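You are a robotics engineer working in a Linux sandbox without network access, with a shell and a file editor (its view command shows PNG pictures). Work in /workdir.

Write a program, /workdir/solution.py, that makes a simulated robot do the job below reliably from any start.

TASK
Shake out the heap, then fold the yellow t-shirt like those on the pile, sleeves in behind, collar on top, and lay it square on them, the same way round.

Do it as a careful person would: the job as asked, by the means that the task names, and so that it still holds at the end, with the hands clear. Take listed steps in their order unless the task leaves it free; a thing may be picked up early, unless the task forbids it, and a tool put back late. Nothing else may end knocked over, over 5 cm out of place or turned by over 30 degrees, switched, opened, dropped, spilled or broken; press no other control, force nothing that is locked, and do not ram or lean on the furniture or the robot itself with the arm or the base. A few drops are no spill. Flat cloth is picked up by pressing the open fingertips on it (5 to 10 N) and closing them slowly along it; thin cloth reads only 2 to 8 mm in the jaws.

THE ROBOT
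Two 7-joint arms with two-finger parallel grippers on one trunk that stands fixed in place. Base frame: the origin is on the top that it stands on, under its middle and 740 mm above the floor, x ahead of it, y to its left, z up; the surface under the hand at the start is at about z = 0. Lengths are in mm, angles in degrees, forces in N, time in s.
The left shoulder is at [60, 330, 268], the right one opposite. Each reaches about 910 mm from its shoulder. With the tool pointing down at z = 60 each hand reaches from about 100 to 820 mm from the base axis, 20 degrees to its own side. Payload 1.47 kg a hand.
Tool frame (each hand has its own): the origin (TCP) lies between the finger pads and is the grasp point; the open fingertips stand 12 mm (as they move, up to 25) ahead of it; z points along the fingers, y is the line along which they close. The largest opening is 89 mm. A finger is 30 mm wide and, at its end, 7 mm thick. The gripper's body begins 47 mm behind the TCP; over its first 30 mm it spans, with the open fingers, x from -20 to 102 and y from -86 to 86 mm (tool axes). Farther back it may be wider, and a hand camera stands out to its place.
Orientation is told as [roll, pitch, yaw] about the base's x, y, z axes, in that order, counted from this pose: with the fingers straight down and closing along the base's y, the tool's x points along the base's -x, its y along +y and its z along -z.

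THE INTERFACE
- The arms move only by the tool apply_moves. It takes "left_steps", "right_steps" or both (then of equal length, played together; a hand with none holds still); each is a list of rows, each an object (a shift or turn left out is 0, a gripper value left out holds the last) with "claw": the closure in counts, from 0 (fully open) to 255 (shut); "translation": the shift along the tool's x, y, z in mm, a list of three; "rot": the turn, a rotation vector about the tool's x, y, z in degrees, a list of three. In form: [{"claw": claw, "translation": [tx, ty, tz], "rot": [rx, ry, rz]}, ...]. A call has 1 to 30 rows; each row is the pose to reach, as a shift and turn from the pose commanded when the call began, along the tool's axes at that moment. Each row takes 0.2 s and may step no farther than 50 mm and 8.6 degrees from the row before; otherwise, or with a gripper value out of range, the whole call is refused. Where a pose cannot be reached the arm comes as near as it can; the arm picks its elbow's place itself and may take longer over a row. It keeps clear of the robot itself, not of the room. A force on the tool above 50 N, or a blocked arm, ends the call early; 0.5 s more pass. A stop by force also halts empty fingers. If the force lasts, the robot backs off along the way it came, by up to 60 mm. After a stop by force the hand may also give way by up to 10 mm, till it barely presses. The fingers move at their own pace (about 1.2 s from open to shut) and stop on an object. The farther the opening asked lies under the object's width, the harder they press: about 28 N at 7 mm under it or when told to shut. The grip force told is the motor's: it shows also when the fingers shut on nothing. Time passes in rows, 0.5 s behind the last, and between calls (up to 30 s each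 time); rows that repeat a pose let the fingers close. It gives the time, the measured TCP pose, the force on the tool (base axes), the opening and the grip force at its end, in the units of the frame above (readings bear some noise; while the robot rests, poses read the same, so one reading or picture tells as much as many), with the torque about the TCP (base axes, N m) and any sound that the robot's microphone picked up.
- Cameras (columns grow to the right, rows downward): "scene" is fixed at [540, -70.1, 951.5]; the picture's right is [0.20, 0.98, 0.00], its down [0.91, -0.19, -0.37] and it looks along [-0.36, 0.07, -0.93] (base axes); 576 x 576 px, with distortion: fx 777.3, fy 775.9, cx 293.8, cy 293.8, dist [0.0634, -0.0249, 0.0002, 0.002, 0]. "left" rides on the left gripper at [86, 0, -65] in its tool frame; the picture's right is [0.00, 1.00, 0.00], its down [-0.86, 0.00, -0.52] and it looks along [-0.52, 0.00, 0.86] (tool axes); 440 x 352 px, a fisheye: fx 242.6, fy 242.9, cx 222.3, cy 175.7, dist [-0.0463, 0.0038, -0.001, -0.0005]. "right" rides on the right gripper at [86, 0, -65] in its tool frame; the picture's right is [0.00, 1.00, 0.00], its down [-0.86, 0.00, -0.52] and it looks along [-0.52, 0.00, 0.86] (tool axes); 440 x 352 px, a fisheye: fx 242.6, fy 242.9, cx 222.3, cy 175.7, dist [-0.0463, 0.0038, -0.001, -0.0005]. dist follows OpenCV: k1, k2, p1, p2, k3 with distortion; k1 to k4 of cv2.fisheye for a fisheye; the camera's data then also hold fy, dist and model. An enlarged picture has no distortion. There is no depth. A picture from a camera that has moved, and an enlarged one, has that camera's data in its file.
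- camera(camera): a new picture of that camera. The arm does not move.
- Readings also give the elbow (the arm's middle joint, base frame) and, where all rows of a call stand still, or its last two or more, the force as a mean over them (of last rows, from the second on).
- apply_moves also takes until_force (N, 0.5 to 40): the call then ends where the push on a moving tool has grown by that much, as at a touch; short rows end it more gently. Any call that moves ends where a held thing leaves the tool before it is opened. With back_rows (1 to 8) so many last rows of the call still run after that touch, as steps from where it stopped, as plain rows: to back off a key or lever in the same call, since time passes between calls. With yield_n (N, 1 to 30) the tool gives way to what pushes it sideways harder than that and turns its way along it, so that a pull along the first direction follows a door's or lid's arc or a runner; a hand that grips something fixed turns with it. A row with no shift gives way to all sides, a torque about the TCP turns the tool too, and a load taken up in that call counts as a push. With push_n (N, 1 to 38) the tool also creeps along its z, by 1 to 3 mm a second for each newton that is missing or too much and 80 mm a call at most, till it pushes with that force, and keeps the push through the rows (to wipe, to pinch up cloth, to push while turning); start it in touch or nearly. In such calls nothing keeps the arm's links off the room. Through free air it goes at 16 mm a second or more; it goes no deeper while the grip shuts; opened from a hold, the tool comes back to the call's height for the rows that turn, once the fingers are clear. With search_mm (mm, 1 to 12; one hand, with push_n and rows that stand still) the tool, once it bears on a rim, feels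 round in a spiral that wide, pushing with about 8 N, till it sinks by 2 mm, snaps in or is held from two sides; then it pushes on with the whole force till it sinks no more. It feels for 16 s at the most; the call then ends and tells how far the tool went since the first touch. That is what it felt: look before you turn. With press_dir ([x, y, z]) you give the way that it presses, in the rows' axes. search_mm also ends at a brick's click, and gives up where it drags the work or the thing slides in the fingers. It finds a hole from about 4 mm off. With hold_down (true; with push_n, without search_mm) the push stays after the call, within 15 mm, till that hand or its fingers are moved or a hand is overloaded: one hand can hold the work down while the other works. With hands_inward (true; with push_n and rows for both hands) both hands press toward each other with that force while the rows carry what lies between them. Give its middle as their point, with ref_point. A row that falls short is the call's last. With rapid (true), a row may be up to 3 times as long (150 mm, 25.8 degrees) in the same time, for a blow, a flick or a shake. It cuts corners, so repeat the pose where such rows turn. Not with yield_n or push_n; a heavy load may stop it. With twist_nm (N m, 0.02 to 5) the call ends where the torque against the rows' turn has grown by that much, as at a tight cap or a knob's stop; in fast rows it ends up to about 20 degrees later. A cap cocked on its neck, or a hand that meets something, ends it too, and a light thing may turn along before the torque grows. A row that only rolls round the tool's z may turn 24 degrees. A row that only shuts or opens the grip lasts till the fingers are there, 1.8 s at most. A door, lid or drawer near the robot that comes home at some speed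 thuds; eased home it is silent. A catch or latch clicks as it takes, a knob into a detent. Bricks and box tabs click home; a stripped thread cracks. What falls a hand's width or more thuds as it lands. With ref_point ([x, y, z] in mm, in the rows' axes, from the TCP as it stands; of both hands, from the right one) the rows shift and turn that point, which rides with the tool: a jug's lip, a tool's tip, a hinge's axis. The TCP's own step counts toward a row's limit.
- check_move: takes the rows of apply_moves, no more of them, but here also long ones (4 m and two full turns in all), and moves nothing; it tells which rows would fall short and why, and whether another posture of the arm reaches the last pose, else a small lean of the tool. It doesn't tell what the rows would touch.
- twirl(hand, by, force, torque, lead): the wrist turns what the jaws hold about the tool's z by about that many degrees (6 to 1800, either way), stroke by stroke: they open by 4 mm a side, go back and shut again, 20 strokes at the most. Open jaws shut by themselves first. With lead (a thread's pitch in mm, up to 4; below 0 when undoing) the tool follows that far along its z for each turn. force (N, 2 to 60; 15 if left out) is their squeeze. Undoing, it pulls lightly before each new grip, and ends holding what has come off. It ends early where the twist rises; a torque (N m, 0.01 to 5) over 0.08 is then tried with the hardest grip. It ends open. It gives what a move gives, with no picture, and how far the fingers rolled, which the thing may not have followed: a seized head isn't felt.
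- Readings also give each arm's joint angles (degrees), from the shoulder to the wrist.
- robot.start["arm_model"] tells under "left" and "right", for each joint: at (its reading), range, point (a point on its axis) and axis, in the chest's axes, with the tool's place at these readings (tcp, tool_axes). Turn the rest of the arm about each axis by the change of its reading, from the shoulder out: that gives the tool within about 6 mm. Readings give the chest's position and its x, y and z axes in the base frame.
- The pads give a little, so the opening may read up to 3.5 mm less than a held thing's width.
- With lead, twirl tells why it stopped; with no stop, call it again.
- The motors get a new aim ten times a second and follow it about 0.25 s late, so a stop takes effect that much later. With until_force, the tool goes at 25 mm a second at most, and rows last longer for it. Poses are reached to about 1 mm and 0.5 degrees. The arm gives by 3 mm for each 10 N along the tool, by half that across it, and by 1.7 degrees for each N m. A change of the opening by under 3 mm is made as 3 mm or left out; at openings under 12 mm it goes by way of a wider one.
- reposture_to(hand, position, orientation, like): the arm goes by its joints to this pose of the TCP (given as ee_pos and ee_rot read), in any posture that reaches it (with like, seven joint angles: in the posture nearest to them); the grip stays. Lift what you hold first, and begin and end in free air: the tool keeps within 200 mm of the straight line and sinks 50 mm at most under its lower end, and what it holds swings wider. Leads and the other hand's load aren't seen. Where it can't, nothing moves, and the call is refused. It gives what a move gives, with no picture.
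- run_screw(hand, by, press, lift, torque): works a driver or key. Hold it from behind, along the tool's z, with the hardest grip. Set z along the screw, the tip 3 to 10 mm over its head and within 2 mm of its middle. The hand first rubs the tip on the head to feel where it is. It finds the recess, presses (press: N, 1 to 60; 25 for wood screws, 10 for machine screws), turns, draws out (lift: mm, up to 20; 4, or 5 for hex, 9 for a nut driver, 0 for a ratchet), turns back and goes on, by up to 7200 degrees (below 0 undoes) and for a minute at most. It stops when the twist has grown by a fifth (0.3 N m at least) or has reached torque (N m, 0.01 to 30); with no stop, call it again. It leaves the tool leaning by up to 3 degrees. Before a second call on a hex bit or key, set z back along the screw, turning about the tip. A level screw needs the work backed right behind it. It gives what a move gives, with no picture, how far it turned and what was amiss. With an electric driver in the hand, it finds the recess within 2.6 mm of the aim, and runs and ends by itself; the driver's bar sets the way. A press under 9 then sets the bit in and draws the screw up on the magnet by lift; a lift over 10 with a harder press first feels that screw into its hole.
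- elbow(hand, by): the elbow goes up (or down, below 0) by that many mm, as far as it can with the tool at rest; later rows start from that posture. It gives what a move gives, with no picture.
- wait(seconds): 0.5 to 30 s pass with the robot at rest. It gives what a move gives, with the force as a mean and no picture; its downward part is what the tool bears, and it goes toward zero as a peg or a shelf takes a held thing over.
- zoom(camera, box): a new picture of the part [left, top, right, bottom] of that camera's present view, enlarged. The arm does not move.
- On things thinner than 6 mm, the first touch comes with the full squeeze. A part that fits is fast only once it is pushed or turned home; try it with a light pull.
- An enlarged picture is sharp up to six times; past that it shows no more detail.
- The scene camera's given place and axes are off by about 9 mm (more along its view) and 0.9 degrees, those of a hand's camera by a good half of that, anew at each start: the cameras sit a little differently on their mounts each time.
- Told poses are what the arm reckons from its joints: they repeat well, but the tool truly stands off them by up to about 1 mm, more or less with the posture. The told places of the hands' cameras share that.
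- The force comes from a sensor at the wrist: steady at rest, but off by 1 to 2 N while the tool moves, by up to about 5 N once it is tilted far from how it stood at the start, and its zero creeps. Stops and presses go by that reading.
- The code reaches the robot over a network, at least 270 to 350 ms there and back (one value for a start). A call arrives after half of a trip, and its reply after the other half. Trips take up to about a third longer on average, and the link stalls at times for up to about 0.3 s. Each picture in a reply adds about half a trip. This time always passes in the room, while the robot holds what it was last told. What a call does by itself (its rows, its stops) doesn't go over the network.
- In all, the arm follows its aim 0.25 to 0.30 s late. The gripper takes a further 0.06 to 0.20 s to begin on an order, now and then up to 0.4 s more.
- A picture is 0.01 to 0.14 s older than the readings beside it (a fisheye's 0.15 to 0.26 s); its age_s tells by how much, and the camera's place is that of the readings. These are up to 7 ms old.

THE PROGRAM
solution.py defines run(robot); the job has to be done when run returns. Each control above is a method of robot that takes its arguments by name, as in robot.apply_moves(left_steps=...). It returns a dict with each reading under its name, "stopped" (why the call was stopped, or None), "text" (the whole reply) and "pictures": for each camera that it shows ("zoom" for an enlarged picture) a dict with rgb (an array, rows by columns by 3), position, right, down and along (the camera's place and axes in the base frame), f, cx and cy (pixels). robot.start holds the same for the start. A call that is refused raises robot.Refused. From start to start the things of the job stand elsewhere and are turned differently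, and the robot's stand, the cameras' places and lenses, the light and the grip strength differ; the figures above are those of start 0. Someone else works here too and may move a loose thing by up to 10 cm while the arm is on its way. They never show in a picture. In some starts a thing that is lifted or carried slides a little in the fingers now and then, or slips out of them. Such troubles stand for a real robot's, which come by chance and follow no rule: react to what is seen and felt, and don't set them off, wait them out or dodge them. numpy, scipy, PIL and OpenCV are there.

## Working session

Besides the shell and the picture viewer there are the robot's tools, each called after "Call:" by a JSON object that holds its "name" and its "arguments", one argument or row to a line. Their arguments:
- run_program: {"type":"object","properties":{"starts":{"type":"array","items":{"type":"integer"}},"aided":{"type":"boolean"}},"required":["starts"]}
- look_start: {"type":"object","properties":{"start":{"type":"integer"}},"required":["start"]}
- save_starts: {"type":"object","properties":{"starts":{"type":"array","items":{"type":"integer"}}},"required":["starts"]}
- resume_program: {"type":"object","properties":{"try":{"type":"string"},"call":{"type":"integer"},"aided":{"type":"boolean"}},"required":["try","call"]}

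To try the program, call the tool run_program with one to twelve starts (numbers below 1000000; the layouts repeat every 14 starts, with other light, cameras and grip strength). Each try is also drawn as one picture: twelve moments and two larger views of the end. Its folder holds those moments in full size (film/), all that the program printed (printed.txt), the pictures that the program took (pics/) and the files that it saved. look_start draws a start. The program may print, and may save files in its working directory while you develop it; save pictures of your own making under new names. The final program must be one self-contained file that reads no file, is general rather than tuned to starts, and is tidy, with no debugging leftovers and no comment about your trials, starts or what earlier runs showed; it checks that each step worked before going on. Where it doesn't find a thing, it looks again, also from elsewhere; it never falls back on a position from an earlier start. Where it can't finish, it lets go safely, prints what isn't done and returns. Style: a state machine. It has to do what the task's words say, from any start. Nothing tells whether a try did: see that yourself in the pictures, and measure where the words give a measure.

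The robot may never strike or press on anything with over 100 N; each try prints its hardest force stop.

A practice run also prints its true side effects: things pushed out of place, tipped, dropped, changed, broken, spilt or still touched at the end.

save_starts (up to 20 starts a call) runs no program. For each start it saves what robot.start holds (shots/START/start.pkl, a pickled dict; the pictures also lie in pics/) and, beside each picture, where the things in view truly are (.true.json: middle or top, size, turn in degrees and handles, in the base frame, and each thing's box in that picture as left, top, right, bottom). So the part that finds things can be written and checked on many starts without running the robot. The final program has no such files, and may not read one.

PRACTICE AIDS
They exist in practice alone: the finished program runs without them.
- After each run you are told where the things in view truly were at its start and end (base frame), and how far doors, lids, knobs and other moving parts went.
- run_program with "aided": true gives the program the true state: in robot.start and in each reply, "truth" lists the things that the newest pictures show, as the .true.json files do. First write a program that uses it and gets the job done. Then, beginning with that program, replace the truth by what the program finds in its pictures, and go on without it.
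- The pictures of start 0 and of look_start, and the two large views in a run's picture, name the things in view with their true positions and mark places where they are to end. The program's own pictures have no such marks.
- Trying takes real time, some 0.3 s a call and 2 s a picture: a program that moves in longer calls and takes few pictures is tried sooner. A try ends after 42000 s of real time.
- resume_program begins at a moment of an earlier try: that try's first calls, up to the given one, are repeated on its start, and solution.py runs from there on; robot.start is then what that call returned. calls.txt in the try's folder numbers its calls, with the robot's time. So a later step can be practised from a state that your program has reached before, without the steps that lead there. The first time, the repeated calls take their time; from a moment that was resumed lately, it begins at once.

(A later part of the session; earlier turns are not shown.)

```bash
cd /workdir && ls && wc -l src/*.py && cat build.sh && cat src/p0_head.py && cat src/p1_motion.py
```

```text
__pycache__
build.sh
dev
pics
runs
shots
solution.py
src
start0
   51 src/p0_head.py
  385 src/p1_motion.py
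  389 src/p2_vision.py
  839 src/p3_task.py
 1664 total
#!/bin/bash
# build.sh final | build.sh dev [extra.py]
cd /workdir
if [ "$1" = final ]; then cat src/p?_*.py > solution.py; else cat src/p?_*.py dev/hook.py $2 > solution.py; fi
"""Shake out the yellow t-shirt, fold it like those on the pile and lay it on them.

Lengths are in mm and angles in degrees. Work is done in the table's frame: the base frame turned
about z so that x points straight at the table's far edge.
"""
import itertools
from collections import Counter
from contextlib import suppress
from dataclasses import dataclass, field, replace

import cv2
import numpy as np
from scipy.spatial.transform import Rotation

HANDS = ("left", "right")
SIDE = {"left": 1, "right": -1}
OTHER = {"left": "right", "right": "left"}


def unit(v):
    return np.asarray(v, float) / (np.linalg.norm(v) + 1e-9)


def bearing(v):
    return float(np.degrees(np.arctan2(v[1], v[0])))


def heading(angle):
    return np.array([np.cos(np.radians(angle)), np.sin(np.radians(angle))])


def leftward(v):
    return np.array([-v[1], v[0]])


def turned(v, angle):
    return heading(bearing(v) + angle) * np.linalg.norm(v)


def nearest(angle, to, period=360):
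    """The angle that equals `angle` up to whole periods and lies nearest to `to`."""
    return to + (angle - to + period / 2) % period - period / 2


def angle_between(a, b):
    return nearest(bearing(b) - bearing(a), 0)


class Setback(Exception):
    """A step did not work; the scene has to be looked at anew."""


# ---------------------------------------------------------------------------------------------
# Arms: a model that foresees postures and clearances, and the moves built on it.
# A pose is [x, y, z, lean x, lean y, yaw]: where the fingertips are and which way they point.

TOOL_DOWN = np.diag([-1.0, 1.0, -1.0])
FINGER = 25.0           # fingertips ahead of the TCP
FINGER_CORNER = 11.0    # half the width of a fingertip
ELBOW_RANGE = (42, 178)
WANTED_GAP = 22.0
WALL = 680.0            # free room behind the table's far edge
ELBOW_CAP = 48.0        # radius of the elbow's ends, which stand out twice as far as its balls
MOST_ROWS = 30
HAND_BALLS = np.array([  # x, y, z from the fingertips in tool axes, and radius
    [0, 0, -272, 48], [0, 0, -210, 42], [0, 0, -155, 42], [0, 28, -112, 38], [0, -28, -112, 38],
    [88, 0, -97, 24], [52, 0, -125, 14], [-42, 0, -108, 22],
    [0, 44, -62, 24], [0, -44, -62, 24], [0, 0, -24, 26]], float)
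BALL_RADII = np.r_[82, 82, 74, 74, 55, 55, 56, 56, 50, 48, 48, 48, 48, HAND_BALLS[:, 3]]
STAND, UPPER_ARM, WRIST, HAND, FINGERS = 4, 6, 10, 13, -3   # where these parts end or begin among the balls
MAST_BALLS = np.array([[0, 0, 15, 56], [8, 0, 62, 46]]
                      + [[-5 - 0.07 * h, 0, 100 + h, 30] for h in range(0, 650, 50)], float)
LEAN_GRID = np.array([(a, b) for a in range(-32, 33, 8) for b in range(-32, 33, 8)
                      if np.hypot(a, b) <= 34], float)
MOST_LEAN = 66.0
PILE_TOP = 40.0


def tool_axes(poses):
    poses = np.atleast_2d(poses)
    zero = np.zeros(len(poses))
    lean = Rotation.from_rotvec(np.c_[poses[:, 4], -poses[:, 3], zero], degrees=True)
    yaw = Rotation.from_rotvec(np.c_[zero, zero, poses[:, 5]], degrees=True)
    return (lean * yaw).as_matrix() @ TOOL_DOWN


def tcp_of(pose):
    """The TCP that brings the lowest corner of the fingertips to the pose's height."""
    axes = tool_axes(pose)[0]
    return pose[:3] - FINGER * axes[:, 2] + [0, 0, FINGER_CORNER * abs(axes[2, 0])]


def turn_between(a, b):
    """How far the tool turns on the way from one pose to another."""
    straight = Rotation.from_matrix(tool_axes(a)[0].T @ tool_axes(b)[0]).magnitude()
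    return max(np.degrees(straight), np.linalg.norm(b[3:] - a[3:]))


def gaps(centres, radii, other_centres, other_radii):
    """Smallest gap between each set of balls and each of the other sets."""
    a = centres.reshape(-1, 3).astype(np.float32)
    b = other_centres.reshape(-1, 3).astype(np.float32)
    square = (a * a).sum(1)[:, None] + (b * b).sum(1) - 2 * a @ b.T
    apart = np.sqrt(np.maximum(square, 0)).reshape(len(centres), len(radii), len(other_centres), -1)
    return ((apart - other_radii.astype(np.float32)).min(3) - radii[:, None]).min(1)


def arm_gaps(left_balls, right_balls):
    """The gaps between postures of the two arms, with room for elbows and wrists to stray."""
    padded = np.r_[BALL_RADII[UPPER_ARM:HAND] + 12, BALL_RADII[HAND:]]
    return np.minimum(gaps(left_balls, BALL_RADII, right_balls, BALL_RADII),
                      gaps(left_balls[:, UPPER_ARM:], padded, right_balls[:, UPPER_ARM:], padded))


class Arm:
    """Kinematics of one arm, for many postures at once."""

    def __init__(self, model, chest, frame):
        self.zero = np.array(model["at"], float)
        self.limits = np.array(model["range"], float)
        self.limits[3] = ELBOW_RANGE
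        self.points = (np.array(model["point"]) + chest) @ frame.T
        self.axes = np.array([unit(a) for a in model["axis"]]) @ frame.T
        self.tool = frame @ np.array(model["tool_axes"]).T
        self.tip = frame @ (np.array(model["tcp"]) + chest) + FINGER * self.tool[:, 2]
        self.skews = np.array([np.cross(np.eye(3), a) for a in self.axes])
        self.shoulder = self.points[0]

    def chain(self, joints):
        turn = np.radians(joints - self.zero)[:, :, None, None]
        steps = np.eye(3) + np.sin(turn) * self.skews + (1 - np.cos(turn)) * (self.skews @ self.skews)
        rot = np.broadcast_to(np.eye(3), (len(joints), 3, 3))
        place, last = np.zeros((len(joints), 3)), np.zeros(3)
        points, axes = [], []
        for i in range(7):
            place = place + rot @ (self.points[i] - last)
            last = self.points[i]
            points.append(place)
            axes.append(rot @ self.axes[i])
            rot = rot @ steps[:, i]
        return np.stack(points, 1), np.stack(axes, 1), place + rot @ (self.tip - last), rot @ self.tool

    def follow(self, joints, start, goals, pieces=4):
        """The postures in which straight moves to the goal poses end, and by how far they miss."""
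        joints = np.tile(joints, (len(goals), 1))
        for share in [*np.linspace(0, 1, pieces + 1)[1:], 1, 1]:
            poses = start + share * (goals - start)
            points, axes, tip, tool = self.chain(joints)
            twist = np.cross(tool, tool_axes(poses), axis=1).sum(2) / 2
            error = np.c_[(poses[:, :3] - tip) / 300, twist]
            jacobian = np.concatenate([np.cross(axes, tip[:, None] - points) / 300, axes], 2)
            gram = jacobian.transpose(0, 2, 1) @ jacobian + 2e-3 * np.eye(6)
            joints = joints + np.degrees(jacobian @ np.linalg.solve(gram, error[..., None]))[..., 0]
        return joints, 300 * np.linalg.norm(error, axis=1)

    def elbow_up(self, pose):
        """The posture with the elbow on top that reaches a pose."""
        azimuth = bearing(pose[:2] - self.shoulder[:2])
        joints = np.array([0.0, 0, 0, 110, 0, 70, 0])
        joints[0] = self.axes[0, 2] * (azimuth - bearing(self.chain(joints[None])[2][0] - self.shoulder))
        seed = np.r_[self.chain(joints[None])[2][0], 0, 0, azimuth + 180]
        return self.follow(joints, seed, pose[None], 12)[0][0]

    def easy_lean(self, xy):
        """The hand leans to reach far out, and the other way to work close to its own stand."""
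        out = np.asarray(xy) - self.shoulder[:2]
        return unit(out) * np.interp(np.linalg.norm(out), [90, 230, 620, 905], [-45, 0, 0, 58])

    def balls(self, joints):
        points, axes, tip, tool = self.chain(joints)
        shoulder, bend, elbow, wrist = (points[:, i] for i in (0, 2, 3, 4))
        forearm = ((wrist - elbow) * axes[:, 4]).sum(1)[:, None] * axes[:, 4]
        arm = [shoulder * [1, 1, 0.2], shoulder * [1, 1, 0.55],
               shoulder + 48 * axes[:, 1], shoulder - 48 * axes[:, 1],
               0.62 * shoulder + 0.38 * bend, 0.3 * shoulder + 0.7 * bend,
               elbow + 35 * axes[:, 3], elbow - 35 * axes[:, 3],
               wrist - 0.75 * forearm, wrist - 0.5 * forearm, wrist - 0.25 * forearm,
               wrist + 28 * axes[:, 5], wrist - 28 * axes[:, 5]]
        hand = tip[:, None] + HAND_BALLS[:, :3] @ tool.transpose(0, 2, 1)
        return np.concatenate([np.stack(arm, 1), hand], 1)


@dataclass
class Aim:
    """Where one hand is to go. The lean is only a wish; without one the hand keeps its lean."""
    xy: object
    z: float
    yaw: float
    lean: object = (0, 0)
    level: bool = False     # both fingertips have to stay equally high
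    leeway: float = 20.0    # how readily the lean may differ from the wish
    upright: bool = False   # level fingers may not lean at all


@dataclass
class Leg:
    """A straight stretch of motion of one or both hands."""
    aims: dict = field(default_factory=dict)
    jaws: dict = field(default_factory=dict)    # openings
    pace: float = 46                            # mm a row
    rest: int = 0                               # rows to stay at the end


@dataclass
class Plan:
    poses: dict
    joints: dict
    stations: list = field(default_factory=list)    # (leg, the poses along it)
    cost: float = 0.0
    worst: float = np.inf                           # least clearance, or less if out of reach
    safe: bool = True


class Arms:
    """Plans and plays the moves of both arms."""

    def __init__(self, robot):
        self.robot = robot
        self.reading = robot.start
        self.set_room(0.0, None, None)

    def set_room(self, angle, edge, pile):
        """Turn the frame to the table; its far edge and the pile bound the free room."""
        start = self.robot.start
        self.frame = Rotation.from_euler("z", -angle, degrees=True).as_matrix()
        self.arm = {h: Arm(start["arm_model"][h], np.array(start["chest position"]), self.frame)
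                    for h in HANDS}
        self.mast = MAST_BALLS[:, :3] @ self.frame.T
        self.edge, self.pile = edge, pile
        self.pose = {h: self.measured(h) for h in HANDS}

    def joints(self, hand):
        return np.array(self.reading[hand + "_joint angles"], float)

    def opening(self, hand):
        return self.reading[hand + "_opening"]

    def measured(self, hand, yaw_near=None):
        rot = Rotation.from_euler("xyz", self.reading[hand + "_ee_rot"], degrees=True).as_matrix()
        axes = self.frame @ rot @ TOOL_DOWN
        tip = self.frame @ self.reading[hand + "_ee_pos"] + FINGER * axes[:, 2]
        tip[2] -= FINGER_CORNER * abs(axes[2, 0])
        lean = unit(axes[:2, 2]) * np.degrees(np.arctan2(np.hypot(*axes[:2, 2]), -axes[2, 2]))
        spin = TOOL_DOWN @ tool_axes(np.r_[tip, lean, 0])[0].T @ axes @ TOOL_DOWN
        if yaw_near is None:
            yaw_near = self.easy_yaw(hand, tip) + SIDE[hand] * self.joints(hand)[6]
        return np.r_[tip, lean, nearest(bearing(spin[:, 0]), yaw_near)]

    def easy_yaw(self, hand, xy):
        """The yaw at which the wrist is in the middle of its range."""
        return bearing(np.asarray(xy)[:2] - self.arm[hand].shoulder[:2]) + 180

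    def yaws(self, hand, xy, closing):
        """The two yaws at which the fingers close along a direction."""
        first = nearest(bearing(closing) - 90, self.easy_yaw(hand, xy), 180)
        return first, nearest(first + 180, self.easy_yaw(hand, xy))

    def room_gap(self, balls):
        """Clearance of each posture from the table, the things on it, the wall and its own stand."""
        moving, radii = balls[:, STAND:], BALL_RADII[STAND:]
        gap = gaps(moving, radii, self.mast[None], MAST_BALLS[:, 3])[:, 0]
        own = np.linalg.norm(balls[:, WRIST:, None] - balls[:, None, :STAND], axis=3)
        own[:, FINGERS:] -= 13
        gap = np.minimum(gap, (own - BALL_RADII[WRIST:, None] - BALL_RADII[:STAND]).min((1, 2)))
        own = np.linalg.norm(balls[:, HAND:, None] - balls[:, None, STAND:UPPER_ARM], axis=3)
        gap = np.minimum(gap, (own - BALL_RADII[HAND:, None] - BALL_RADII[STAND:UPPER_ARM]).min((1, 2)) + 8)
        above = moving[..., 2] - radii
        gap = np.minimum(gap, above[:, :-1].min(1) + 8)
        if self.pile is not None:
            beyond = self.pile.centre[1] - moving[..., 1] + radii
            behind = moving[..., 0] - radii - (self.edge - WALL)
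            elbow = balls[:, UPPER_ARM:UPPER_ARM + 2, 0]
            gap = np.minimum(gap, elbow.mean(1) - np.ptp(elbow, axis=1) - ELBOW_CAP - (self.edge - WALL))
            low = np.maximum(150 - beyond, above - 120)
            tall = np.maximum(380 - beyond, above - 500)
            back = np.maximum.reduce([200 - beyond, above - 320, behind - 280])
            pile = 3 * np.maximum(self.pile.outside(moving[..., :2]) - radii - 6, above - PILE_TOP + 14)
            gap = np.minimum(gap, np.minimum.reduce([behind, low, tall, back, pile]).min(1))
        return gap

    def _choices(self, hand, plan, aim):
        """Candidate poses for a hand's next station with their postures, balls, costs and margins."""
        arm, pose, joints = self.arm[hand], plan.poses[hand], plan.joints[hand]
        if aim is None:
            return pose[None], joints[None], arm.balls(joints[None]), np.zeros(1), np.full(1, np.inf)
        if aim.lean is None:
            leans = wish = pose[None, 3:5]
        elif aim.level:
            wish = aim.lean
            leans = np.outer([0] if aim.upright else np.arange(-56, 57, 4), heading(aim.yaw))
        else:
            wish = aim.lean
            leans = LEAN_GRID + wish
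            leans = leans[np.linalg.norm(leans, axis=1) < MOST_LEAN]
        goals = np.array([[*aim.xy, aim.z, *lean, aim.yaw] for lean in leans])
        postures, miss = arm.follow(joints, pose, goals)
        balls = arm.balls(postures)
        slack = np.minimum(postures - arm.limits[:, 0], arm.limits[:, 1] - postures).min(1)
        halfway = arm.balls((joints + postures) / 2)
        margin = np.minimum.reduce([self.room_gap(balls), self.room_gap(halfway), 4 * slack, 30 - 5 * miss])
        cost = (((leans - wish) / aim.leeway) ** 2 + ((leans - pose[3:5]) / 30) ** 2).sum(1)
        cost += (((postures - joints) / 80) ** 2).sum(1) + (np.maximum(WANTED_GAP - margin, 0) / 7) ** 2
        return goals, postures, balls, cost, margin

    def clearance(self):
        balls = [self.arm[h].balls(self.joints(h)[None]) for h in HANDS]
        return min(arm_gaps(*balls)[0, 0], *(self.room_gap(b)[0] for b in balls))

    def plan(self, legs, least=-9):
        """Choose the leans along some legs so that the arms reach and stay clear."""
        plan = Plan(dict(self.pose), {h: self.joints(h) for h in HANDS})
        least = min(least, self.clearance() - 3)
        for leg in legs:
            start = dict(plan.poses)
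            shifts = {h: np.r_[a.xy, a.z, a.yaw] - start[h][[0, 1, 2, 5]] for h, a in leg.aims.items()}
            pieces = max([1] + [round(np.linalg.norm(s * [1, 1, 1, 2]) / 100) for s in shifts.values()])
            poses = []
            for share in np.arange(1, pieces + 1) / pieces:
                aims = {}
                for h, a in leg.aims.items():
                    x, y, z, yaw = start[h][[0, 1, 2, 5]] + share * shifts[h]
                    lean = None if a.lean is None else self.arm[h].easy_lean((x, y)) + a.lean
                    aims[h] = replace(a, xy=(x, y), z=z, yaw=yaw, lean=lean, level=a.level and share == 1)
                left, right = (self._choices(h, plan, aims.get(h)) for h in HANDS)
                between = arm_gaps(left[2], right[2])
                cost = left[3][:, None] + right[3] + (np.maximum(WANTED_GAP - between, 0) / 7) ** 2
                i, j = np.unravel_index(cost.argmin(), cost.shape)
                joints = {"left": left[1][i], "right": right[1][j]}
                passing = arm_gaps(*(self.arm[h].balls(np.linspace(plan.joints[h], joints[h], 5)[1:])
                                     for h in HANDS))
                plan.poses, plan.joints = {"left": left[0][i], "right": right[0][j]}, joints
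                plan.cost += cost[i, j]
                plan.worst = min(plan.worst, passing.diagonal().min(), left[4][i], right[4][j])
                if plan.worst < least:
                    plan.safe = False
                    return plan
                poses.append(plan.poses)
            plan.stations.append((leg, poses))
        return plan

    def best(self, options, legs_of, least=0):
        """The option whose legs are the easiest for the arms, or None if none is safe."""
        plans = [self.plan(legs_of(option), least) for option in options]
        costs = [(plan.cost, i) for i, plan in enumerate(plans) if plan.safe]
        return options[min(costs)[1]] if costs else None

    def keeps(self, legs, least):
        """Whether some legs keep a clearance."""
        return self.plan(legs, least).worst >= least

    def _rows(self, legs, rapid):
        """The poses and openings of each row along some legs."""
        plan = self.plan(legs)
        if not plan.safe:
            raise Setback("a move is out of reach or too tight")
        hands = [h for h in HANDS if any(h in leg.aims or h in leg.jaws for leg in legs)]
        rows, last = [], self.pose
        turn_limit = 22 if rapid else 7.8
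        for leg, stations in plan.stations:
            line = [last] + stations
            lengths = [max(max(np.linalg.norm(tcp_of(b[h]) - tcp_of(a[h])) / leg.pace,
                               turn_between(a[h], b[h]) / turn_limit, 1e-3) for h in hands)
                       for a, b in zip(line, stations)]
            marks = np.r_[0, np.cumsum(lengths)]
            count = max(1, int(np.ceil(marks[-1] - 0.01)))
            for mark in np.r_[np.linspace(0, marks[-1], count + 1)[1:], [marks[-1]] * leg.rest]:
                poses = {h: np.array([np.interp(mark, marks, values)
                                      for values in zip(*(p[h] for p in line))]) for h in hands}
                rows.append((poses, leg.jaws))
            last = stations[-1]
        return rows

    def _steps(self, rows):
        """The same as the robot takes them: from the present poses and in the tools' axes."""
        steps = {}
        for hand in rows[0][0]:
            axes, tcp = tool_axes(self.pose[hand])[0], tcp_of(self.pose[hand])
            steps[hand + "_steps"] = []
            for poses, jaws in rows:
                turn = Rotation.from_matrix(axes.T @ tool_axes(poses[hand])[0])
                row = {"translation": (axes.T @ (tcp_of(poses[hand]) - tcp)).tolist(),
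                       "rot": turn.as_rotvec(degrees=True).tolist()}
                if hand in jaws:
                    row["claw"] = int(round(np.interp(jaws[hand], [0, 8.1, 88.8], [255, 230, 0])))
                steps[hand + "_steps"].append(row)
        return steps

    def reaches(self, legs):
        """Whether the robot itself finds that some rapid legs are within reach."""
        return (self.plan(legs).safe
                and "fall short" not in self.robot.check_move(**self._steps(self._rows(legs, True)))["text"])

    def move(self, legs, **stops):
        """Play some legs; tells whether they ended at the force asked for."""
        rows = self._rows(legs, stops.get("rapid"))
        size = int(np.ceil(len(rows) / np.ceil(len(rows) / MOST_ROWS)))
        return any(self._play(rows[first:first + size], stops) for first in range(0, len(rows), size))

    def _play(self, rows, stops):
        self.reading = self.robot.apply_moves(**self._steps(rows), **stops)
        stopped, short = self.reading["stopped"], False
        for hand, goal in rows[-1][0].items():
            pose = self.measured(hand, goal[5])
            give = 0.5 * np.linalg.norm(self.reading[hand + "_contact_force"])
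            missed = np.linalg.norm((pose - goal) * [1, 1, 0.4, 2, 2, 2]) > 10 + give
            self.pose[hand] = self.measured(hand) if missed else pose if stopped else goal
            short |= missed
        if stopped and "until_force" in stops and "left the tool" not in stopped:
            return True
        if stopped or short:
            raise Setback(stopped or "an arm fell short")
        return False

    def swing_gap(self, hand, posture, other_posture):
        """The least clearance while an arm goes to a posture by its joints."""
        way = self.arm[hand].balls(np.linspace(self.joints(hand), posture, 12))
        other = self.arm[OTHER[hand]].balls(other_posture[None])
        return min(gaps(way, BALL_RADII, other, BALL_RADII)[1:].min(), self.room_gap(way)[1:].min() + 10)

    def settle(self, hand, pose):
        """Bring an empty hand to a pose by its joints, with the elbow on top, unless it stands so."""
        posture = self.arm[hand].elbow_up(pose)
        if np.abs(posture - self.joints(hand)).max() < 12:
            return True
        if self.swing_gap(hand, posture, self.joints(OTHER[hand])) < 0:
            return False
        rot = Rotation.from_matrix(self.frame.T @ tool_axes(pose)[0] @ TOOL_DOWN)
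        try:
            self.reading = self.robot.reposture_to(
                hand=hand, position=(self.frame.T @ tcp_of(pose)).tolist(),
                orientation=rot.as_euler("xyz", degrees=True).tolist(), like=posture.tolist())
        except self.robot.Refused:
            return False
        self.pose[hand] = self.measured(hand)
        return not self.reading["stopped"]
```

```bash
cd /workdir && sed -n 1,520p src/p3_task.py
```

```text
# ---------------------------------------------------------------------------------------------
# The job: a state machine. Each state returns the next one.

VIEW_BOX = [60, 0, 380, 270]    # the part of a hand camera's picture that the fingers leave free
CLOTH_TOP = 4.0
PILE_RIM = 6.0                  # the pile's rounded rim, which its outline leaves out
COLLAR_RIM = 4.0                # and so much more where the collars lie
COLLAR_TIPS = 4.0               # how much of an outline's length is only the tips of the collar
JAWS = 42.0                     # opening with which a pinch begins
BITE = 25.0                     # how far inside an edge the inner finger lands
CUFF_OUT = 45.0                 # how far outside the line of the shirt's side a sleeve is held to fold it in
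CUFF_IN = 60.0                  # and how far inside the folded side its cuff is let go
RIM = 6.0                       # what an outline adds to the cloth's true width
LOOP = 8.0                      # cloth that a fold's bend takes up
CORNER_SLACK = 60.0             # cloth that a leaning pinch, with the fingertips' corners, leaves free
FLAP_LEAN = 30.0
FLAP_END = 22.0                 # height at which a side is let go
HALF_END = 34.0                 # and the hem
HALF_SKEW = 0.9                 # the hem is folded up this much askew, since it slides back when it is carried
TRAIL_HEIGHTS = [0, 45, 70, 100, 142, 200, 280, 340]    # a hand that drags cloth at such a height ...
TRAIL_GAINS = [0, 10, 22, 42, 75, 127, 208, 275]        # ... draws it so much farther than on the table
HANG = 485.0                    # height of the hands when the shirt is shaken
SIDE_HANG = 440.0
HEM_HANG = 470.0                # how far the shirt hangs down from its hem
STRETCH = 25.0                  # how much the cloth gives when it is drawn taut
SIDE_SPAN = 400.0               # between the hands that hold the shirt's side, if its hem lies open
SIDE_SLACK = 12.0
HEM_TURN = -75.0                # how the hand at the hem's corner turns to hold the shirt by its side

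# While the sides are folded, the left hand works at the shoulders and the right one at the hem.
EXTRA_WIDTHS = {"left": 14.0, "right": -17.0}           # the hem is folded narrower, so that it stays hidden
GOOD_WIDTHS = {"left": (-13, 28), "right": (-36, 6)}    # by how much each end may be wider than the pile
FLAP_ERRORS = {"left": -1.0, "right": 4.0}              # by how much each hand folds in too little
TWISTED_ERRORS = {"left": 24.0, "right": -36.0}         # and with some of the hem wound round the fingers

CARRY_INSET = 32.0              # how far inside its sides the folded shirt is held
CARRY_BITE = 40.0               # and how far from its fold
CARRY_JAWS = 64.0
CARRY_Z = 3.5                   # height of the fingertips on all its layers
ALL_LAYERS = 4.8                # the least opening of a hand that holds them
CARRY_LEAN = 14.0               # how far the hands lean apart to have room
MOST_SKEW = 40.0
STAND_ROOM = 101.0              # the least distance of the shirt's outline from the axis of an arm's stand
PULL = 15.0                     # how far the collar is drawn back over the pile, which smooths the shirt
SWING = ((150, 0), (0, 0), (12, 15), (30, 70), (45, 110))   # the hands' way: back from its turn, and down
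PAT_SPOTS = np.array([(-92, -55), (-92, 55), (20, 55), (20, -55)])  # from the middle: to the collar, and aside
MOST_DRAPES = 6
MOST_STEPS = 240

HEAPED, LAID, CROSSWISE, ONE_SIDE_FOLDED, SIDES_FOLDED, FOLDED = range(6)


@dataclass
class Grip:
    """A pinch: the inner finger lands on the spot, the outer one sweeps in from the way outward."""
    spot: object
    out: object
    jaws: float = JAWS
    z: float = 0.3
    yaw: float = 0.0
    loop: float = 20.0      # cloth that a fold takes up, in its bend and under the fingertips
    twist: float = 0.0      # how the hand turns during a fold
    lean: float = FLAP_LEAN     # and how it leans at the end
    skew: float = 0.0       # how far the pinch is turned from square to the edge
    smooths: bool = True    # whether the opened fingers stroke the edge flat after a fold
    outside: float = 0.0    # on a sleeve: how far outside the line of the shirt's side
    upright: bool = False   # whether the fingertips have to pinch with their whole width


def turned_yaws(grips, across):
    """The hands' yaws once they have turned the line from the right grip to the left one to a way."""
    turn = angle_between(grips["left"].spot - grips["right"].spot, across)
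    return {hand: grip.yaw + turn for hand, grip in grips.items()}


def pinch_legs(grips):
    """Press the open fingertips on the cloth and close them slowly along it."""
    starts = {hand: grip.spot + grip.out * grip.jaws / 2 for hand, grip in grips.items()}
    inner, outer = (pick(starts, key=lambda hand: np.linalg.norm(starts[hand])) for pick in (min, max))
    apart, stops = starts[outer] - starts[inner], [(starts, 110), (starts, 22)]
    if 0 < np.linalg.norm(apart) < 200:     # so that they do not brush past each other, one comes from outside
        stops = [({**starts, outer: starts[inner] + 230 * unit(apart)}, 130), (starts, 70), (starts, 22)]
    legs = [Leg({h: Aim(places[h], g.z + z, g.yaw, level=True, upright=g.upright) for h, g in grips.items()},
                {h: g.jaws for h, g in grips.items()}) for places, z in stops]
    for i, share in enumerate([1, 0.75, 0.5, 0.25, 0, 0, 0]):
        aims = {}
        for hand, grip in grips.items():
            opening = share * grip.jaws
            drawn_back = np.interp(opening, [0, 8, 19, 33, 47, 61], [0.6, 0, -0.3, 0.1, 1.3, 3.9])
            xy = grip.spot + grip.out * (opening / 2 + 0.6 * (i == 5))
            aims[hand] = Aim(xy, grip.z - drawn_back, grip.yaw, None)
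        legs.append(Leg(aims, {h: share * g.jaws for h, g in grips.items()}, pace=8, rest=int(i == 0)))
    return legs


def parting_legs(aims, away=(0, 0), still=()):
    """Open the fingers where they are and draw them off the cloth; some may only rise."""
    def leg(out, up, leans, **how):
        return Leg({h: Aim(a.xy + np.multiply(away, out * (h not in still)), a.z + up, a.yaw, leans(a))
                    for h, a in aims.items()}, **how)

    return [leg(0, 3, lambda aim: None, jaws={h: 40 for h in aims}, rest=2),
            leg(26, 16, lambda aim: aim.lean, pace=15), leg(28, 95, lambda aim: (0, 0))]


def fold_legs(grips, line, height):
    """Carry the grips over a line and let them go on its other side."""
    legs = []
    for angle in (40, 90, 135, 180):
        aims, share = {}, angle / 180
        for hand, grip in grips.items():
            radius = line.beyond(grip.spot)
            xy = grip.spot + line.normal * (radius * (np.cos(np.radians(angle)) - 1) + grip.loop * share)
            z = 0.75 * radius * np.sin(np.radians(angle)) + height * share
            aims[hand] = Aim(xy, z, grip.yaw + grip.twist * min(angle / 135, 1),
                             line.normal * grip.lean * max(2 * share - 1, 0))
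        legs.append(Leg(aims, pace=28))
    return legs + parting_legs(legs[-1].aims, -line.normal, [h for h, g in grips.items() if not g.smooths])


class Job:
    def __init__(self, robot):
        self.robot = robot
        self.arms = Arms(robot)
        self.errors = {hand: np.zeros(6) for hand in HANDS}
        self.edge = self.middle = self.fold_line = self.slant = None
        self.pile = self.other_red = self.target = self.collar_way = self.width = self.length = None
        self.shirt = self.lay = None
        self.surveyed = False
        self.stage = HEAPED
        self.by_hem = False         # whether the hands are thought to hold the hem
        self.hang = 0.0             # how far the shirt is thought to hang down from them
        self.lifts = self.turns = self.tucks = 0
        self.flap_errors = dict(FLAP_ERRORS)
        self.grip_errors = None     # the flap errors for the way in which the shirt's side is held
        self.smooth = False         # whether the side by which it was taken lay smooth
        self.drape_error = np.array([-6.0, -3.0])   # how far from its aim a draped shirt comes to lie
        self.drapes = 0
        self.tried_tips = []
        self.setbacks = Counter()
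        self.undone = "the table was not surveyed"

    def run(self):
        state = self.survey
        for _ in range(MOST_STEPS):
            if state is None:
                break
            try:
                state = state()
            except (Setback, ValueError, self.robot.Refused) as setback:
                print(f"{state.__name__}: {str(setback).splitlines()[0]}")
                self.setbacks[state.__name__] += 1
                if self.setbacks[state.__name__] % 3 == 0:
                    self.stage = HEAPED
                state = self.break_free if state == self.let_go else self.let_go
        else:
            with suppress(Setback, self.robot.Refused):
                self.let_go()
        print(f"Not done: {self.undone}." if self.undone else "The shirt lies folded on the pile.")

    # Looking

    def picture(self, hand):
        return self.robot.zoom(camera=hand, box=VIEW_BOX)["pictures"]["zoom"]

    def see(self, hand, height=CLOTH_TOP):
        return View(remounted(self.picture(hand), self.errors[hand]), self.arms.frame, height)

    def lookout(self, shift=0, height=440):
        return Aim((max(self.edge - 210, 215), self.middle + shift), height, 180, (15, 0))

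    def aside(self, hand, clear_of=None):
        """Where an idle hand waits, out of the view and away from a place."""
        away = 370 if clear_of is None else max(370, SIDE[hand] * (clear_of[1] - self.middle) + 330)
        x = max(self.edge - 30, self.arms.arm[hand].shoulder[0] + 220)
        return Aim((x, self.middle + SIDE[hand] * away), 330, 180)

    def travel(self, aims, jaws=None):
        """Move both hands through the air: together or one after the other, whichever is clearer."""
        ways = [[Leg(aims, jaws or {})]]
        if len(aims) == 2 and not self.arms.keeps(ways[0], 12):
            for hand in HANDS:
                ways.append([Leg({hand: aims[hand]}, jaws or {}), Leg({OTHER[hand]: aims[OTHER[hand]]})])
                ways.append([Leg({hand: self.aside(hand)}, jaws or {})]
                            + [Leg({h: aims[h]}) for h in (OTHER[hand], hand)])
            ways = [self.arms.best(ways, lambda legs: legs, -5) or ways[0]]
        self.arms.move(ways[0])

    def reach_out(self, hand, pose):
        """Stretch an arm out to a place with hardly a turn of its wrist: its elbow leaves what is behind it."""
        arms, now = self.arms, self.arms.pose[hand]
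        yaw = arms.easy_yaw(hand, pose) + 0.9 * (now[5] - arms.easy_yaw(hand, now))
        arms.move([Leg({hand: Aim(pose[:2], pose[2], yaw, pose[3:5])})])

    def stand_back(self):
        """Bring the left camera over the work and the right hand out of its view."""
        aims = {"left": self.lookout(10), "right": self.aside("right")}
        self.travel(aims, {hand: 89 for hand in HANDS})
        for hand in HANDS:
            self.arms.settle(hand, self.arms.pose[hand])

    def look_at_pile(self, height=PILE_TOP):
        centre = self.pile.centre
        self.travel({"left": self.aside("left"),
                     "right": Aim(centre + [40, 0], 340, self.arms.easy_yaw("right", centre), (8, 0))},
                    {"right": 89})
        return self.see("right", height)

    def note_pile(self, view):
        pile = view.pile()
        if pile is not None:
            self.pile = self.arms.pile = pile
            self.other_red = view.red_beside(pile)
            self.collar_way = view.collar_way(pile)
            self.target = pile.centre + self.collar_way * COLLAR_RIM / 2
            self.length = np.ptp(pile.points @ self.collar_way) + 2 * PILE_RIM + COLLAR_RIM
            self.width = np.ptp(pile.points @ leftward(self.collar_way)) + 2 * PILE_RIM
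        return pile is not None

    def lay_out(self):
        """Choose the free part of the table on which the shirt is spread and folded.

        Where the left arm stands beside that part, the shirt is laid with its hem nearer to the
        robot: that turns its far sleeve away from the arm's stand.
        """
        self.middle = max(self.pile.points[:, 1].max() + 255,
                          min(-25, 1.2 * (self.arms.arm["left"].shoulder[1] - 330)))
        self.fold_line = float(np.interp(self.edge, [400, 450, 500], [92, 144, 175]))
        self.slant = float(np.interp(self.arms.arm["left"].shoulder[0], [120, 260], [0, 64]))

    @property
    def half_shirt(self):
        return HEM_PER_WIDTH * self.width / 2

    # Handling cloth

    def tip_grip(self, tip):
        spot = tip.xy - 36 * tip.way
        return Grip(spot, tip.way, 50, PILE_TOP + CARRY_Z if self.pile.outside(spot) < 0 else Grip.z)

    def sleeve_grip(self, shape, side, up, most=0.0, off_edge=5.0):
        """The grip on a sleeve's upper edge, up to some way outside the line of the shirt's side."""
        top, sign = (shape.points @ up).max(), side.normal @ leftward(up)
        for outside in np.arange(most, min(most, 0) - 26, -4):
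            line = side.shifted(outside)
            reach = shape.reach(up, [sign * line.level, sign * (line.level + 12)])
            spot = line.meet(Line(up, reach[0] - BITE - 2))
            if reach.min() > top - 120 and spot[0] < self.edge - off_edge and self.pile.outside(spot) > 45:
                loose = min(CUFF_OUT - outside, 32)     # a longer loose cuff is drawn and turned in more
                return Grip(spot, up, loop=40 - 0.4 * loose, twist=-70 - 0.6 * loose, smooths=False, outside=outside)
        return None

    def far_side_grips(self, sleeve_out, off_edge=5.0, upright=True):
        """The grips on the far sleeve, and on the far side as near to the hem as there is cloth and room."""
        lay = self.lay
        across = lay.far.shifted(-BITE).meet(lay.hem.shifted(-19)) @ lay.axis + np.arange(0, 60, 6)
        spots = np.outer(across, lay.axis) + np.outer(self.shirt.reach(lay.out, across) - BITE, lay.out)
        good = (self.shirt.reach(lay.out, across - 10) > lay.far.level - 18) & (self.pile.outside(spots) > 40)
        sleeve = self.sleeve_grip(self.shirt, lay.sleeve_seam, lay.axis, sleeve_out, off_edge)
        return {"left": sleeve and replace(sleeve, upright=upright), "right": Grip(spots[np.argmax(good)], lay.out)}

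    def choose_grips(self, pairings, legs_of, least=0):
        """Of some ways to share out grips, and the two yaws of each hand, the easiest for the arms."""
        options = []
        for grips in (p for p in pairings if all(p.values())):
            choices = [self.arms.yaws(h, g.spot, g.out) for h, g in grips.items()]
            for yaws in itertools.product(*choices):
                options.append({h: replace(g, yaw=yaw) for (h, g), yaw in zip(grips.items(), yaws)})
        return self.arms.best(options, lambda grips: pinch_legs(grips) + legs_of(grips), least)

    def pinch(self, grips):
        if grips is None:
            raise Setback("the cloth is out of reach")
        self.arms.move(pinch_legs(grips))
        self.check_hold(grips)

    def holds(self, hand):
        return 0.9 < self.arms.opening(hand) < 32

    def check_hold(self, hands):
        for hand in hands:
            if not self.holds(hand):
                raise Setback(f"the {hand} hand holds no cloth")

    def release(self, hands, away=(0, 0)):
        poses = {h: self.arms.pose[h] for h in hands}
        self.arms.move(parting_legs({h: Aim(p[:2], p[2], p[5]) for h, p in poses.items()}, away))

    def yaws(self):
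        return {hand: self.arms.pose[hand][5] for hand in HANDS}

    def pair(self, x, z, span, yaws, lean=(0, 0), shift=0, **leg):
        """A leg that holds the hands abreast; x and z are one value, or one for each hand."""
        return Leg({h: Aim((x, self.middle + shift + SIDE[h] * span / 2), z, yaws[h], lean)
                    for h, x, z in zip(HANDS, np.broadcast_to(x, 2), np.broadcast_to(z, 2))}, **leg)

    def lift_legs(self, grips, height):
        """Raise two grips and bring them abreast, turning the cloth between them as needed."""
        left, right = (grips[h].spot for h in HANDS)
        span, turn = min(np.linalg.norm(left - right), 320), angle_between(left - right, (0, 1))
        centre = (left + right) / 4 + np.array([self.edge - 60, self.middle]) / 2
        across = heading(90 - turn / 2) * span / 2
        return [Leg({h: Aim(g.spot, g.z + 120, g.yaw) for h, g in grips.items()}),
                Leg({h: Aim(centre + SIDE[h] * across, 310, g.yaw + turn / 2) for h, g in grips.items()}),
                self.pair(self.edge - 60, height, span - 15, turned_yaws(grips, (0, 1)))]

    def stretch(self, height, most):
        """Draw the hands apart till the cloth between them is taut; tells its length at ease."""
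        self.check_hold(HANDS)
        if not self.arms.move([self.pair(self.edge - 60, height, most, self.yaws(), pace=8)], until_force=3):
            raise Setback("the cloth did not come taut")
        return self.arms.pose["left"][1] - self.arms.pose["right"][1] - STRETCH

    def shake(self, height, span):
        swings = [(0, 0), (90, -40), (-40, 0), (90, -40), (-40, 0), (0, 0)]
        legs = [self.pair(self.edge - 60 + x, height + z, span, self.yaws(), pace=140) for x, z in swings]
        legs[-1].rest = 2
        self.arms.move(legs, rapid=True)
        self.check_hold(HANDS)

    def drag_legs(self, height, span, yaws, flat_x, least_x, shift=0):
        """Hang the cloth over the table's edge and draw it smooth over that.

        It ends lying as if the hands had drawn it along the table to some x; they rise instead of
        coming nearer than the least x.
        """
        gain = np.maximum(np.subtract(least_x, flat_x), 10)
        return [self.pair(self.edge + 45, height - 60, span, yaws, shift=shift),
                self.pair(self.edge + 45, 170, span, yaws, shift=shift),
                self.pair(self.edge - 90 + flat_x - np.max(flat_x), 80, span, yaws, shift=shift),
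                self.pair(flat_x + gain, np.interp(gain, TRAIL_GAINS, TRAIL_HEIGHTS), span, yaws, shift=shift, pace=36)]

    def lay_legs(self, span, yaws, hang, least_x=180, shift=0, end_height=65):
        """Lay down a shirt that hangs some way down, so that its lower end lies flat on the table."""
        span = min(span, 440)
        legs = self.drag_legs(HANG, span, yaws, self.edge - hang, least_x, shift=shift)
        return legs + [self.pair(legs[-1].aims["left"].xy[0] + 10, end_height, span, yaws, shift=shift)]

    def hem_lay_legs(self, span, yaws):
        """The same for a shirt that hangs by its hem: its right sleeve is to lie clear of the pile."""
        return self.lay_legs(span, yaws, HEM_HANG, shift=float(np.clip(40 - self.middle, 0, 40)), end_height=140)

    def side_lay_legs(self, span, yaws, errors, least_x=170):
        """Lay down the shirt that hangs by its side, and fold that side back over it."""
        flaps = np.array([self.half_shirt - BITE - (self.width + EXTRA_WIDTHS[h]) / 2 + errors[h] for h in HANDS])
        shift = float(np.clip((SIDE_SPAN - span) / 2, -5, 25))
        line = self.fold_line - np.array([0, self.slant if self.smooth else self.slant / 2])
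        legs = self.drag_legs(SIDE_HANG, span, yaws, line - flaps, least_x, shift)
        legs += [self.pair(line + 14, 55, span - SIDE_SLACK / 2, yaws, (-FLAP_LEAN / 2, 0), shift, pace=28),
                 self.pair(line + flaps - LOOP, FLAP_END, span - SIDE_SLACK, yaws, (-FLAP_LEAN, 0), shift, pace=20)]
        return legs + parting_legs(legs[-1].aims, (1, 0))

    # States

    def survey(self):
        """Find the table's far edge and the pile, and set the hands' cameras right."""
        arms = self.arms
        poses = {"left": np.array([320, 0, 420, 15, 0, 180.0]), "right": np.array([560, -340, 340, -6, 0, 180.0])}
        with suppress(Setback):
            self.reach_out("right", poses["right"])
        postures = {h: arms.arm[h].elbow_up(poses[h]) for h in HANDS}
        first = max(HANDS, key=lambda h: min(arms.swing_gap(h, postures[h], arms.joints(OTHER[h])),
                                             arms.swing_gap(OTHER[h], postures[OTHER[h]], postures[h])))
        for hand in (first, OTHER[first]):
            arms.settle(hand, poses[hand])
        for shift in ((0, 0), (60, -90), (60, 110)):
            arms.move([Leg({h: Aim(p[:2] + shift, p[2], p[5], p[3:5]) for h, p in poses.items()})])
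            shots = [(hand, self.picture(hand)) for hand in HANDS]
            table = far_edge([View(picture, arms.frame, 0) for _, picture in shots])
            if table is not None:
                arms.set_room(*table, None)
                if any(self.note_pile(View(picture, arms.frame, PILE_TOP)) for _, picture in shots[::-1]):
                    break
                arms.set_room(0.0, None, None)
        else:
            self.undone = "the table's edge or the pile was not found"
            return None
        self.edge = table[1]
        self.lay_out()

        x, y = self.edge - 150, self.middle
        for hand, aim in (("left", Aim((x, y + 90), 330, 250, (0, 15))),
                          ("left", Aim((x, y + 40), 260, 110, (0, -12))),
                          ("right", Aim((x, y - 30), 380, 250, (5, 14))),
                          ("right", Aim((x, y - 30), 300, 160, (12, -4)))):
            self.travel({hand: aim, OTHER[hand]: self.aside(OTHER[hand])})
            shots.append((hand, self.picture(hand)))
        self.errors = mount_errors(shots, arms.frame, self.edge)
        angle, self.edge = far_edge([View(remounted(picture, self.errors[hand]), np.eye(3), 0)
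                                     for hand, picture in shots]) or table
        arms.set_room(angle, self.edge, self.pile)
        self.note_pile(self.look_at_pile())
        self.lay_out()
        self.surveyed = True
        return self.assess

    def assess(self):
        """Look at the shirt and take the next step that its shape allows."""
        self.undone = "the shirt is not folded and laid on the pile"
        self.stand_back()
        view = self.see("left")
        shirt = self.shirt = view.shirt(self.edge)
        if shirt is None:
            return self.search
        if self.stage == HEAPED:
            return self.spread
        if self.stage == FOLDED and shirt.size.max() < self.length + 40 and shirt.fill > 0.8:
            return self.carry
        if np.ptp(shirt.points[:, 1]) > 1.65 * self.length:
            step = self.next_fold(view)
            if step:
                return step
        self.lifts += 1
        return self.take_edge if self.lifts % 7 or shirt.hem(2 * self.half_shirt) else self.spread

    def next_fold(self, view):
        """The step for a shirt that may lie along the table's edge, or None if it is not fit for any."""
        if self.stage >= SIDES_FOLDED:
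            lay = self.lay = Crosswise(self.shirt, self.width, sides_folded=True)
            if (max(lay.near.rough, lay.far.rough) < 14 and lay.beyond < 12 and lay.hem.rough < 20
                    and all(low < lay.widths[h] - self.width < high for h, (low, high) in GOOD_WIDTHS.items())):
                return self.fold_in_half
        lay = self.lay = Crosswise(self.shirt, self.width)
        if self.stage == SIDES_FOLDED and self.tucks < 2 and 12 < lay.beyond < 90 and lay.widths["right"] < self.width + 15:
            return self.fold_cuff
        self.smooth = lay.far.rough < 10 and lay.hem.rough < 13 and lay.hem_skew < 10
        passable = self.stage > LAID and max(lay.far.rough, lay.hem.rough, lay.hem_skew) < 22 and lay.beyond < 130
        if not passable and not (self.smooth and 30 < lay.beyond < 115):
            return None
        if (self.stage == ONE_SIDE_FOLDED and self.smooth
                and abs(lay.widths["left"] - lay.collar - self.half_shirt - RIM) < 15):
            self.learn_flaps()
            if (lay.near.rough < 13 and lay.taper < 5 and abs(2 * lay.collar - self.width - EXTRA_WIDTHS["left"]) < 24
                    and lay.beyond > 30 and view.print_area(self.shirt) < 150):
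                return self.fold_far_side
        self.turns += 1
        return self.turn_over if self.turns % (11 if self.smooth else 5) else None

    def search(self):
        """Look for the shirt on and round the pile, and then on the left."""
        self.stage = HEAPED
        self.shirt = self.look_at_pile(PILE_TOP / 2).shirt(self.edge)
        if self.shirt is None:
            self.travel({"left": replace(self.aside("left"), z=440), "right": self.lookout(-60)})
            self.shirt = self.see("left").shirt(self.edge) or self.see("right").shirt(self.edge)
        if self.shirt is None:
            self.undone = "the yellow shirt was not found"
            return None
        return self.spread

    def learn_flaps(self):
        """Note by how much the last fold of the near side has left each end of the shirt too wide."""
        for hand, width in self.lay.widths.items():
            excess = width - (self.half_shirt + (self.width + EXTRA_WIDTHS[hand]) / 2 + RIM)
            error = self.flap_errors[hand] + 0.35 * np.clip(excess, -15, 15)
            self.flap_errors[hand] = float(np.clip(error, -25, 25))

    def let_go(self):
        """Put down what the hands still hold, on the table, and open them."""
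        arms = self.arms
        holding = [hand for hand in HANDS if self.holds(hand)]
        empty = [hand for hand in HANDS if hand not in holding and arms.pose[hand][2] < 130]
        if empty:
            self.release(empty)
        if any(arms.pose[h][2] > 170 for h in holding):
            self.stage = HEAPED
            if len(holding) == 1:
                self.travel({OTHER[holding[0]]: self.aside(OTHER[holding[0]])})
            spots = {h: self.middle + SIDE[h] * 110 * (len(holding) - 1) for h in holding}
            arms.move([Leg({h: Aim((x, spots[h]), z, arms.pose[h][5]) for h in holding})
                       for x, z in ((self.edge - 40, HANG), (self.edge - 130, HANG), (self.edge - 260, 80))])
        if holding:
            self.release(holding)
        return self.assess if self.surveyed else self.survey

    def break_free(self):
        """Open the hands where they are, and bring each one aside by whatever way is clear."""
        arms = self.arms
        self.stage = HEAPED
        arms.move([Leg(jaws={hand: 45 for hand in HANDS}, rest=2)])
        for hand in HANDS:
            pose = arms.pose[hand]
            with suppress(Setback):
                arms.move([Leg({hand: Aim(pose[:2], max(pose[2], 200), pose[5])})])
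        for hand in 2 * HANDS if self.surveyed else ():
            aim = self.aside(hand)
            arms.settle(hand, np.r_[aim.xy, aim.z, 0, 0, aim.yaw])
        return self.let_go

    def spread(self):
        """Draw the heap out by one tip, and take the other end too."""
        arms, x = self.arms, self.edge - 170

        def trail_legs(grips):
            (hand, grip), = grips.items()
            over = (grip.spot + self.shirt.centre) / 2
            stops = [(grip.spot, grip.z + 130), (over, grip.z + 270), ((x, self.middle - SIDE[hand] * 60), 520),
                     ((x, self.middle - SIDE[hand] * 80), 400), ((x, self.middle + SIDE[hand] * 230), 120)]
            return [Leg({hand: Aim(xy, z, grip.yaw)}) for xy, z in stops]

        tips = [t for t in self.shirt.tips() if t.xy[0] < self.edge + 5]
        tips.sort(key=lambda t: sum(np.linalg.norm(t.xy - old) < 30 for old in self.tried_tips))
        for tip, hand in itertools.product(tips, HANDS):
            other = OTHER[hand]
            if not arms.keeps([Leg({other: self.aside(other, tip.xy)})], -5):
                continue
            self.travel({other: self.aside(other, tip.xy)})
            first = self.choose_grips([{hand: self.tip_grip(tip)}], trail_legs)
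            if first:
                self.tried_tips.append(tip.xy)
                break
        else:
            raise Setback("no tip of the shirt is within reach")
        self.pinch(first)
        self.stage = HEAPED
        arms.move(trail_legs(first))
        self.check_hold(first)

        self.travel({other: self.lookout(-SIDE[hand] * 130, 400)}, {other: 89})
```

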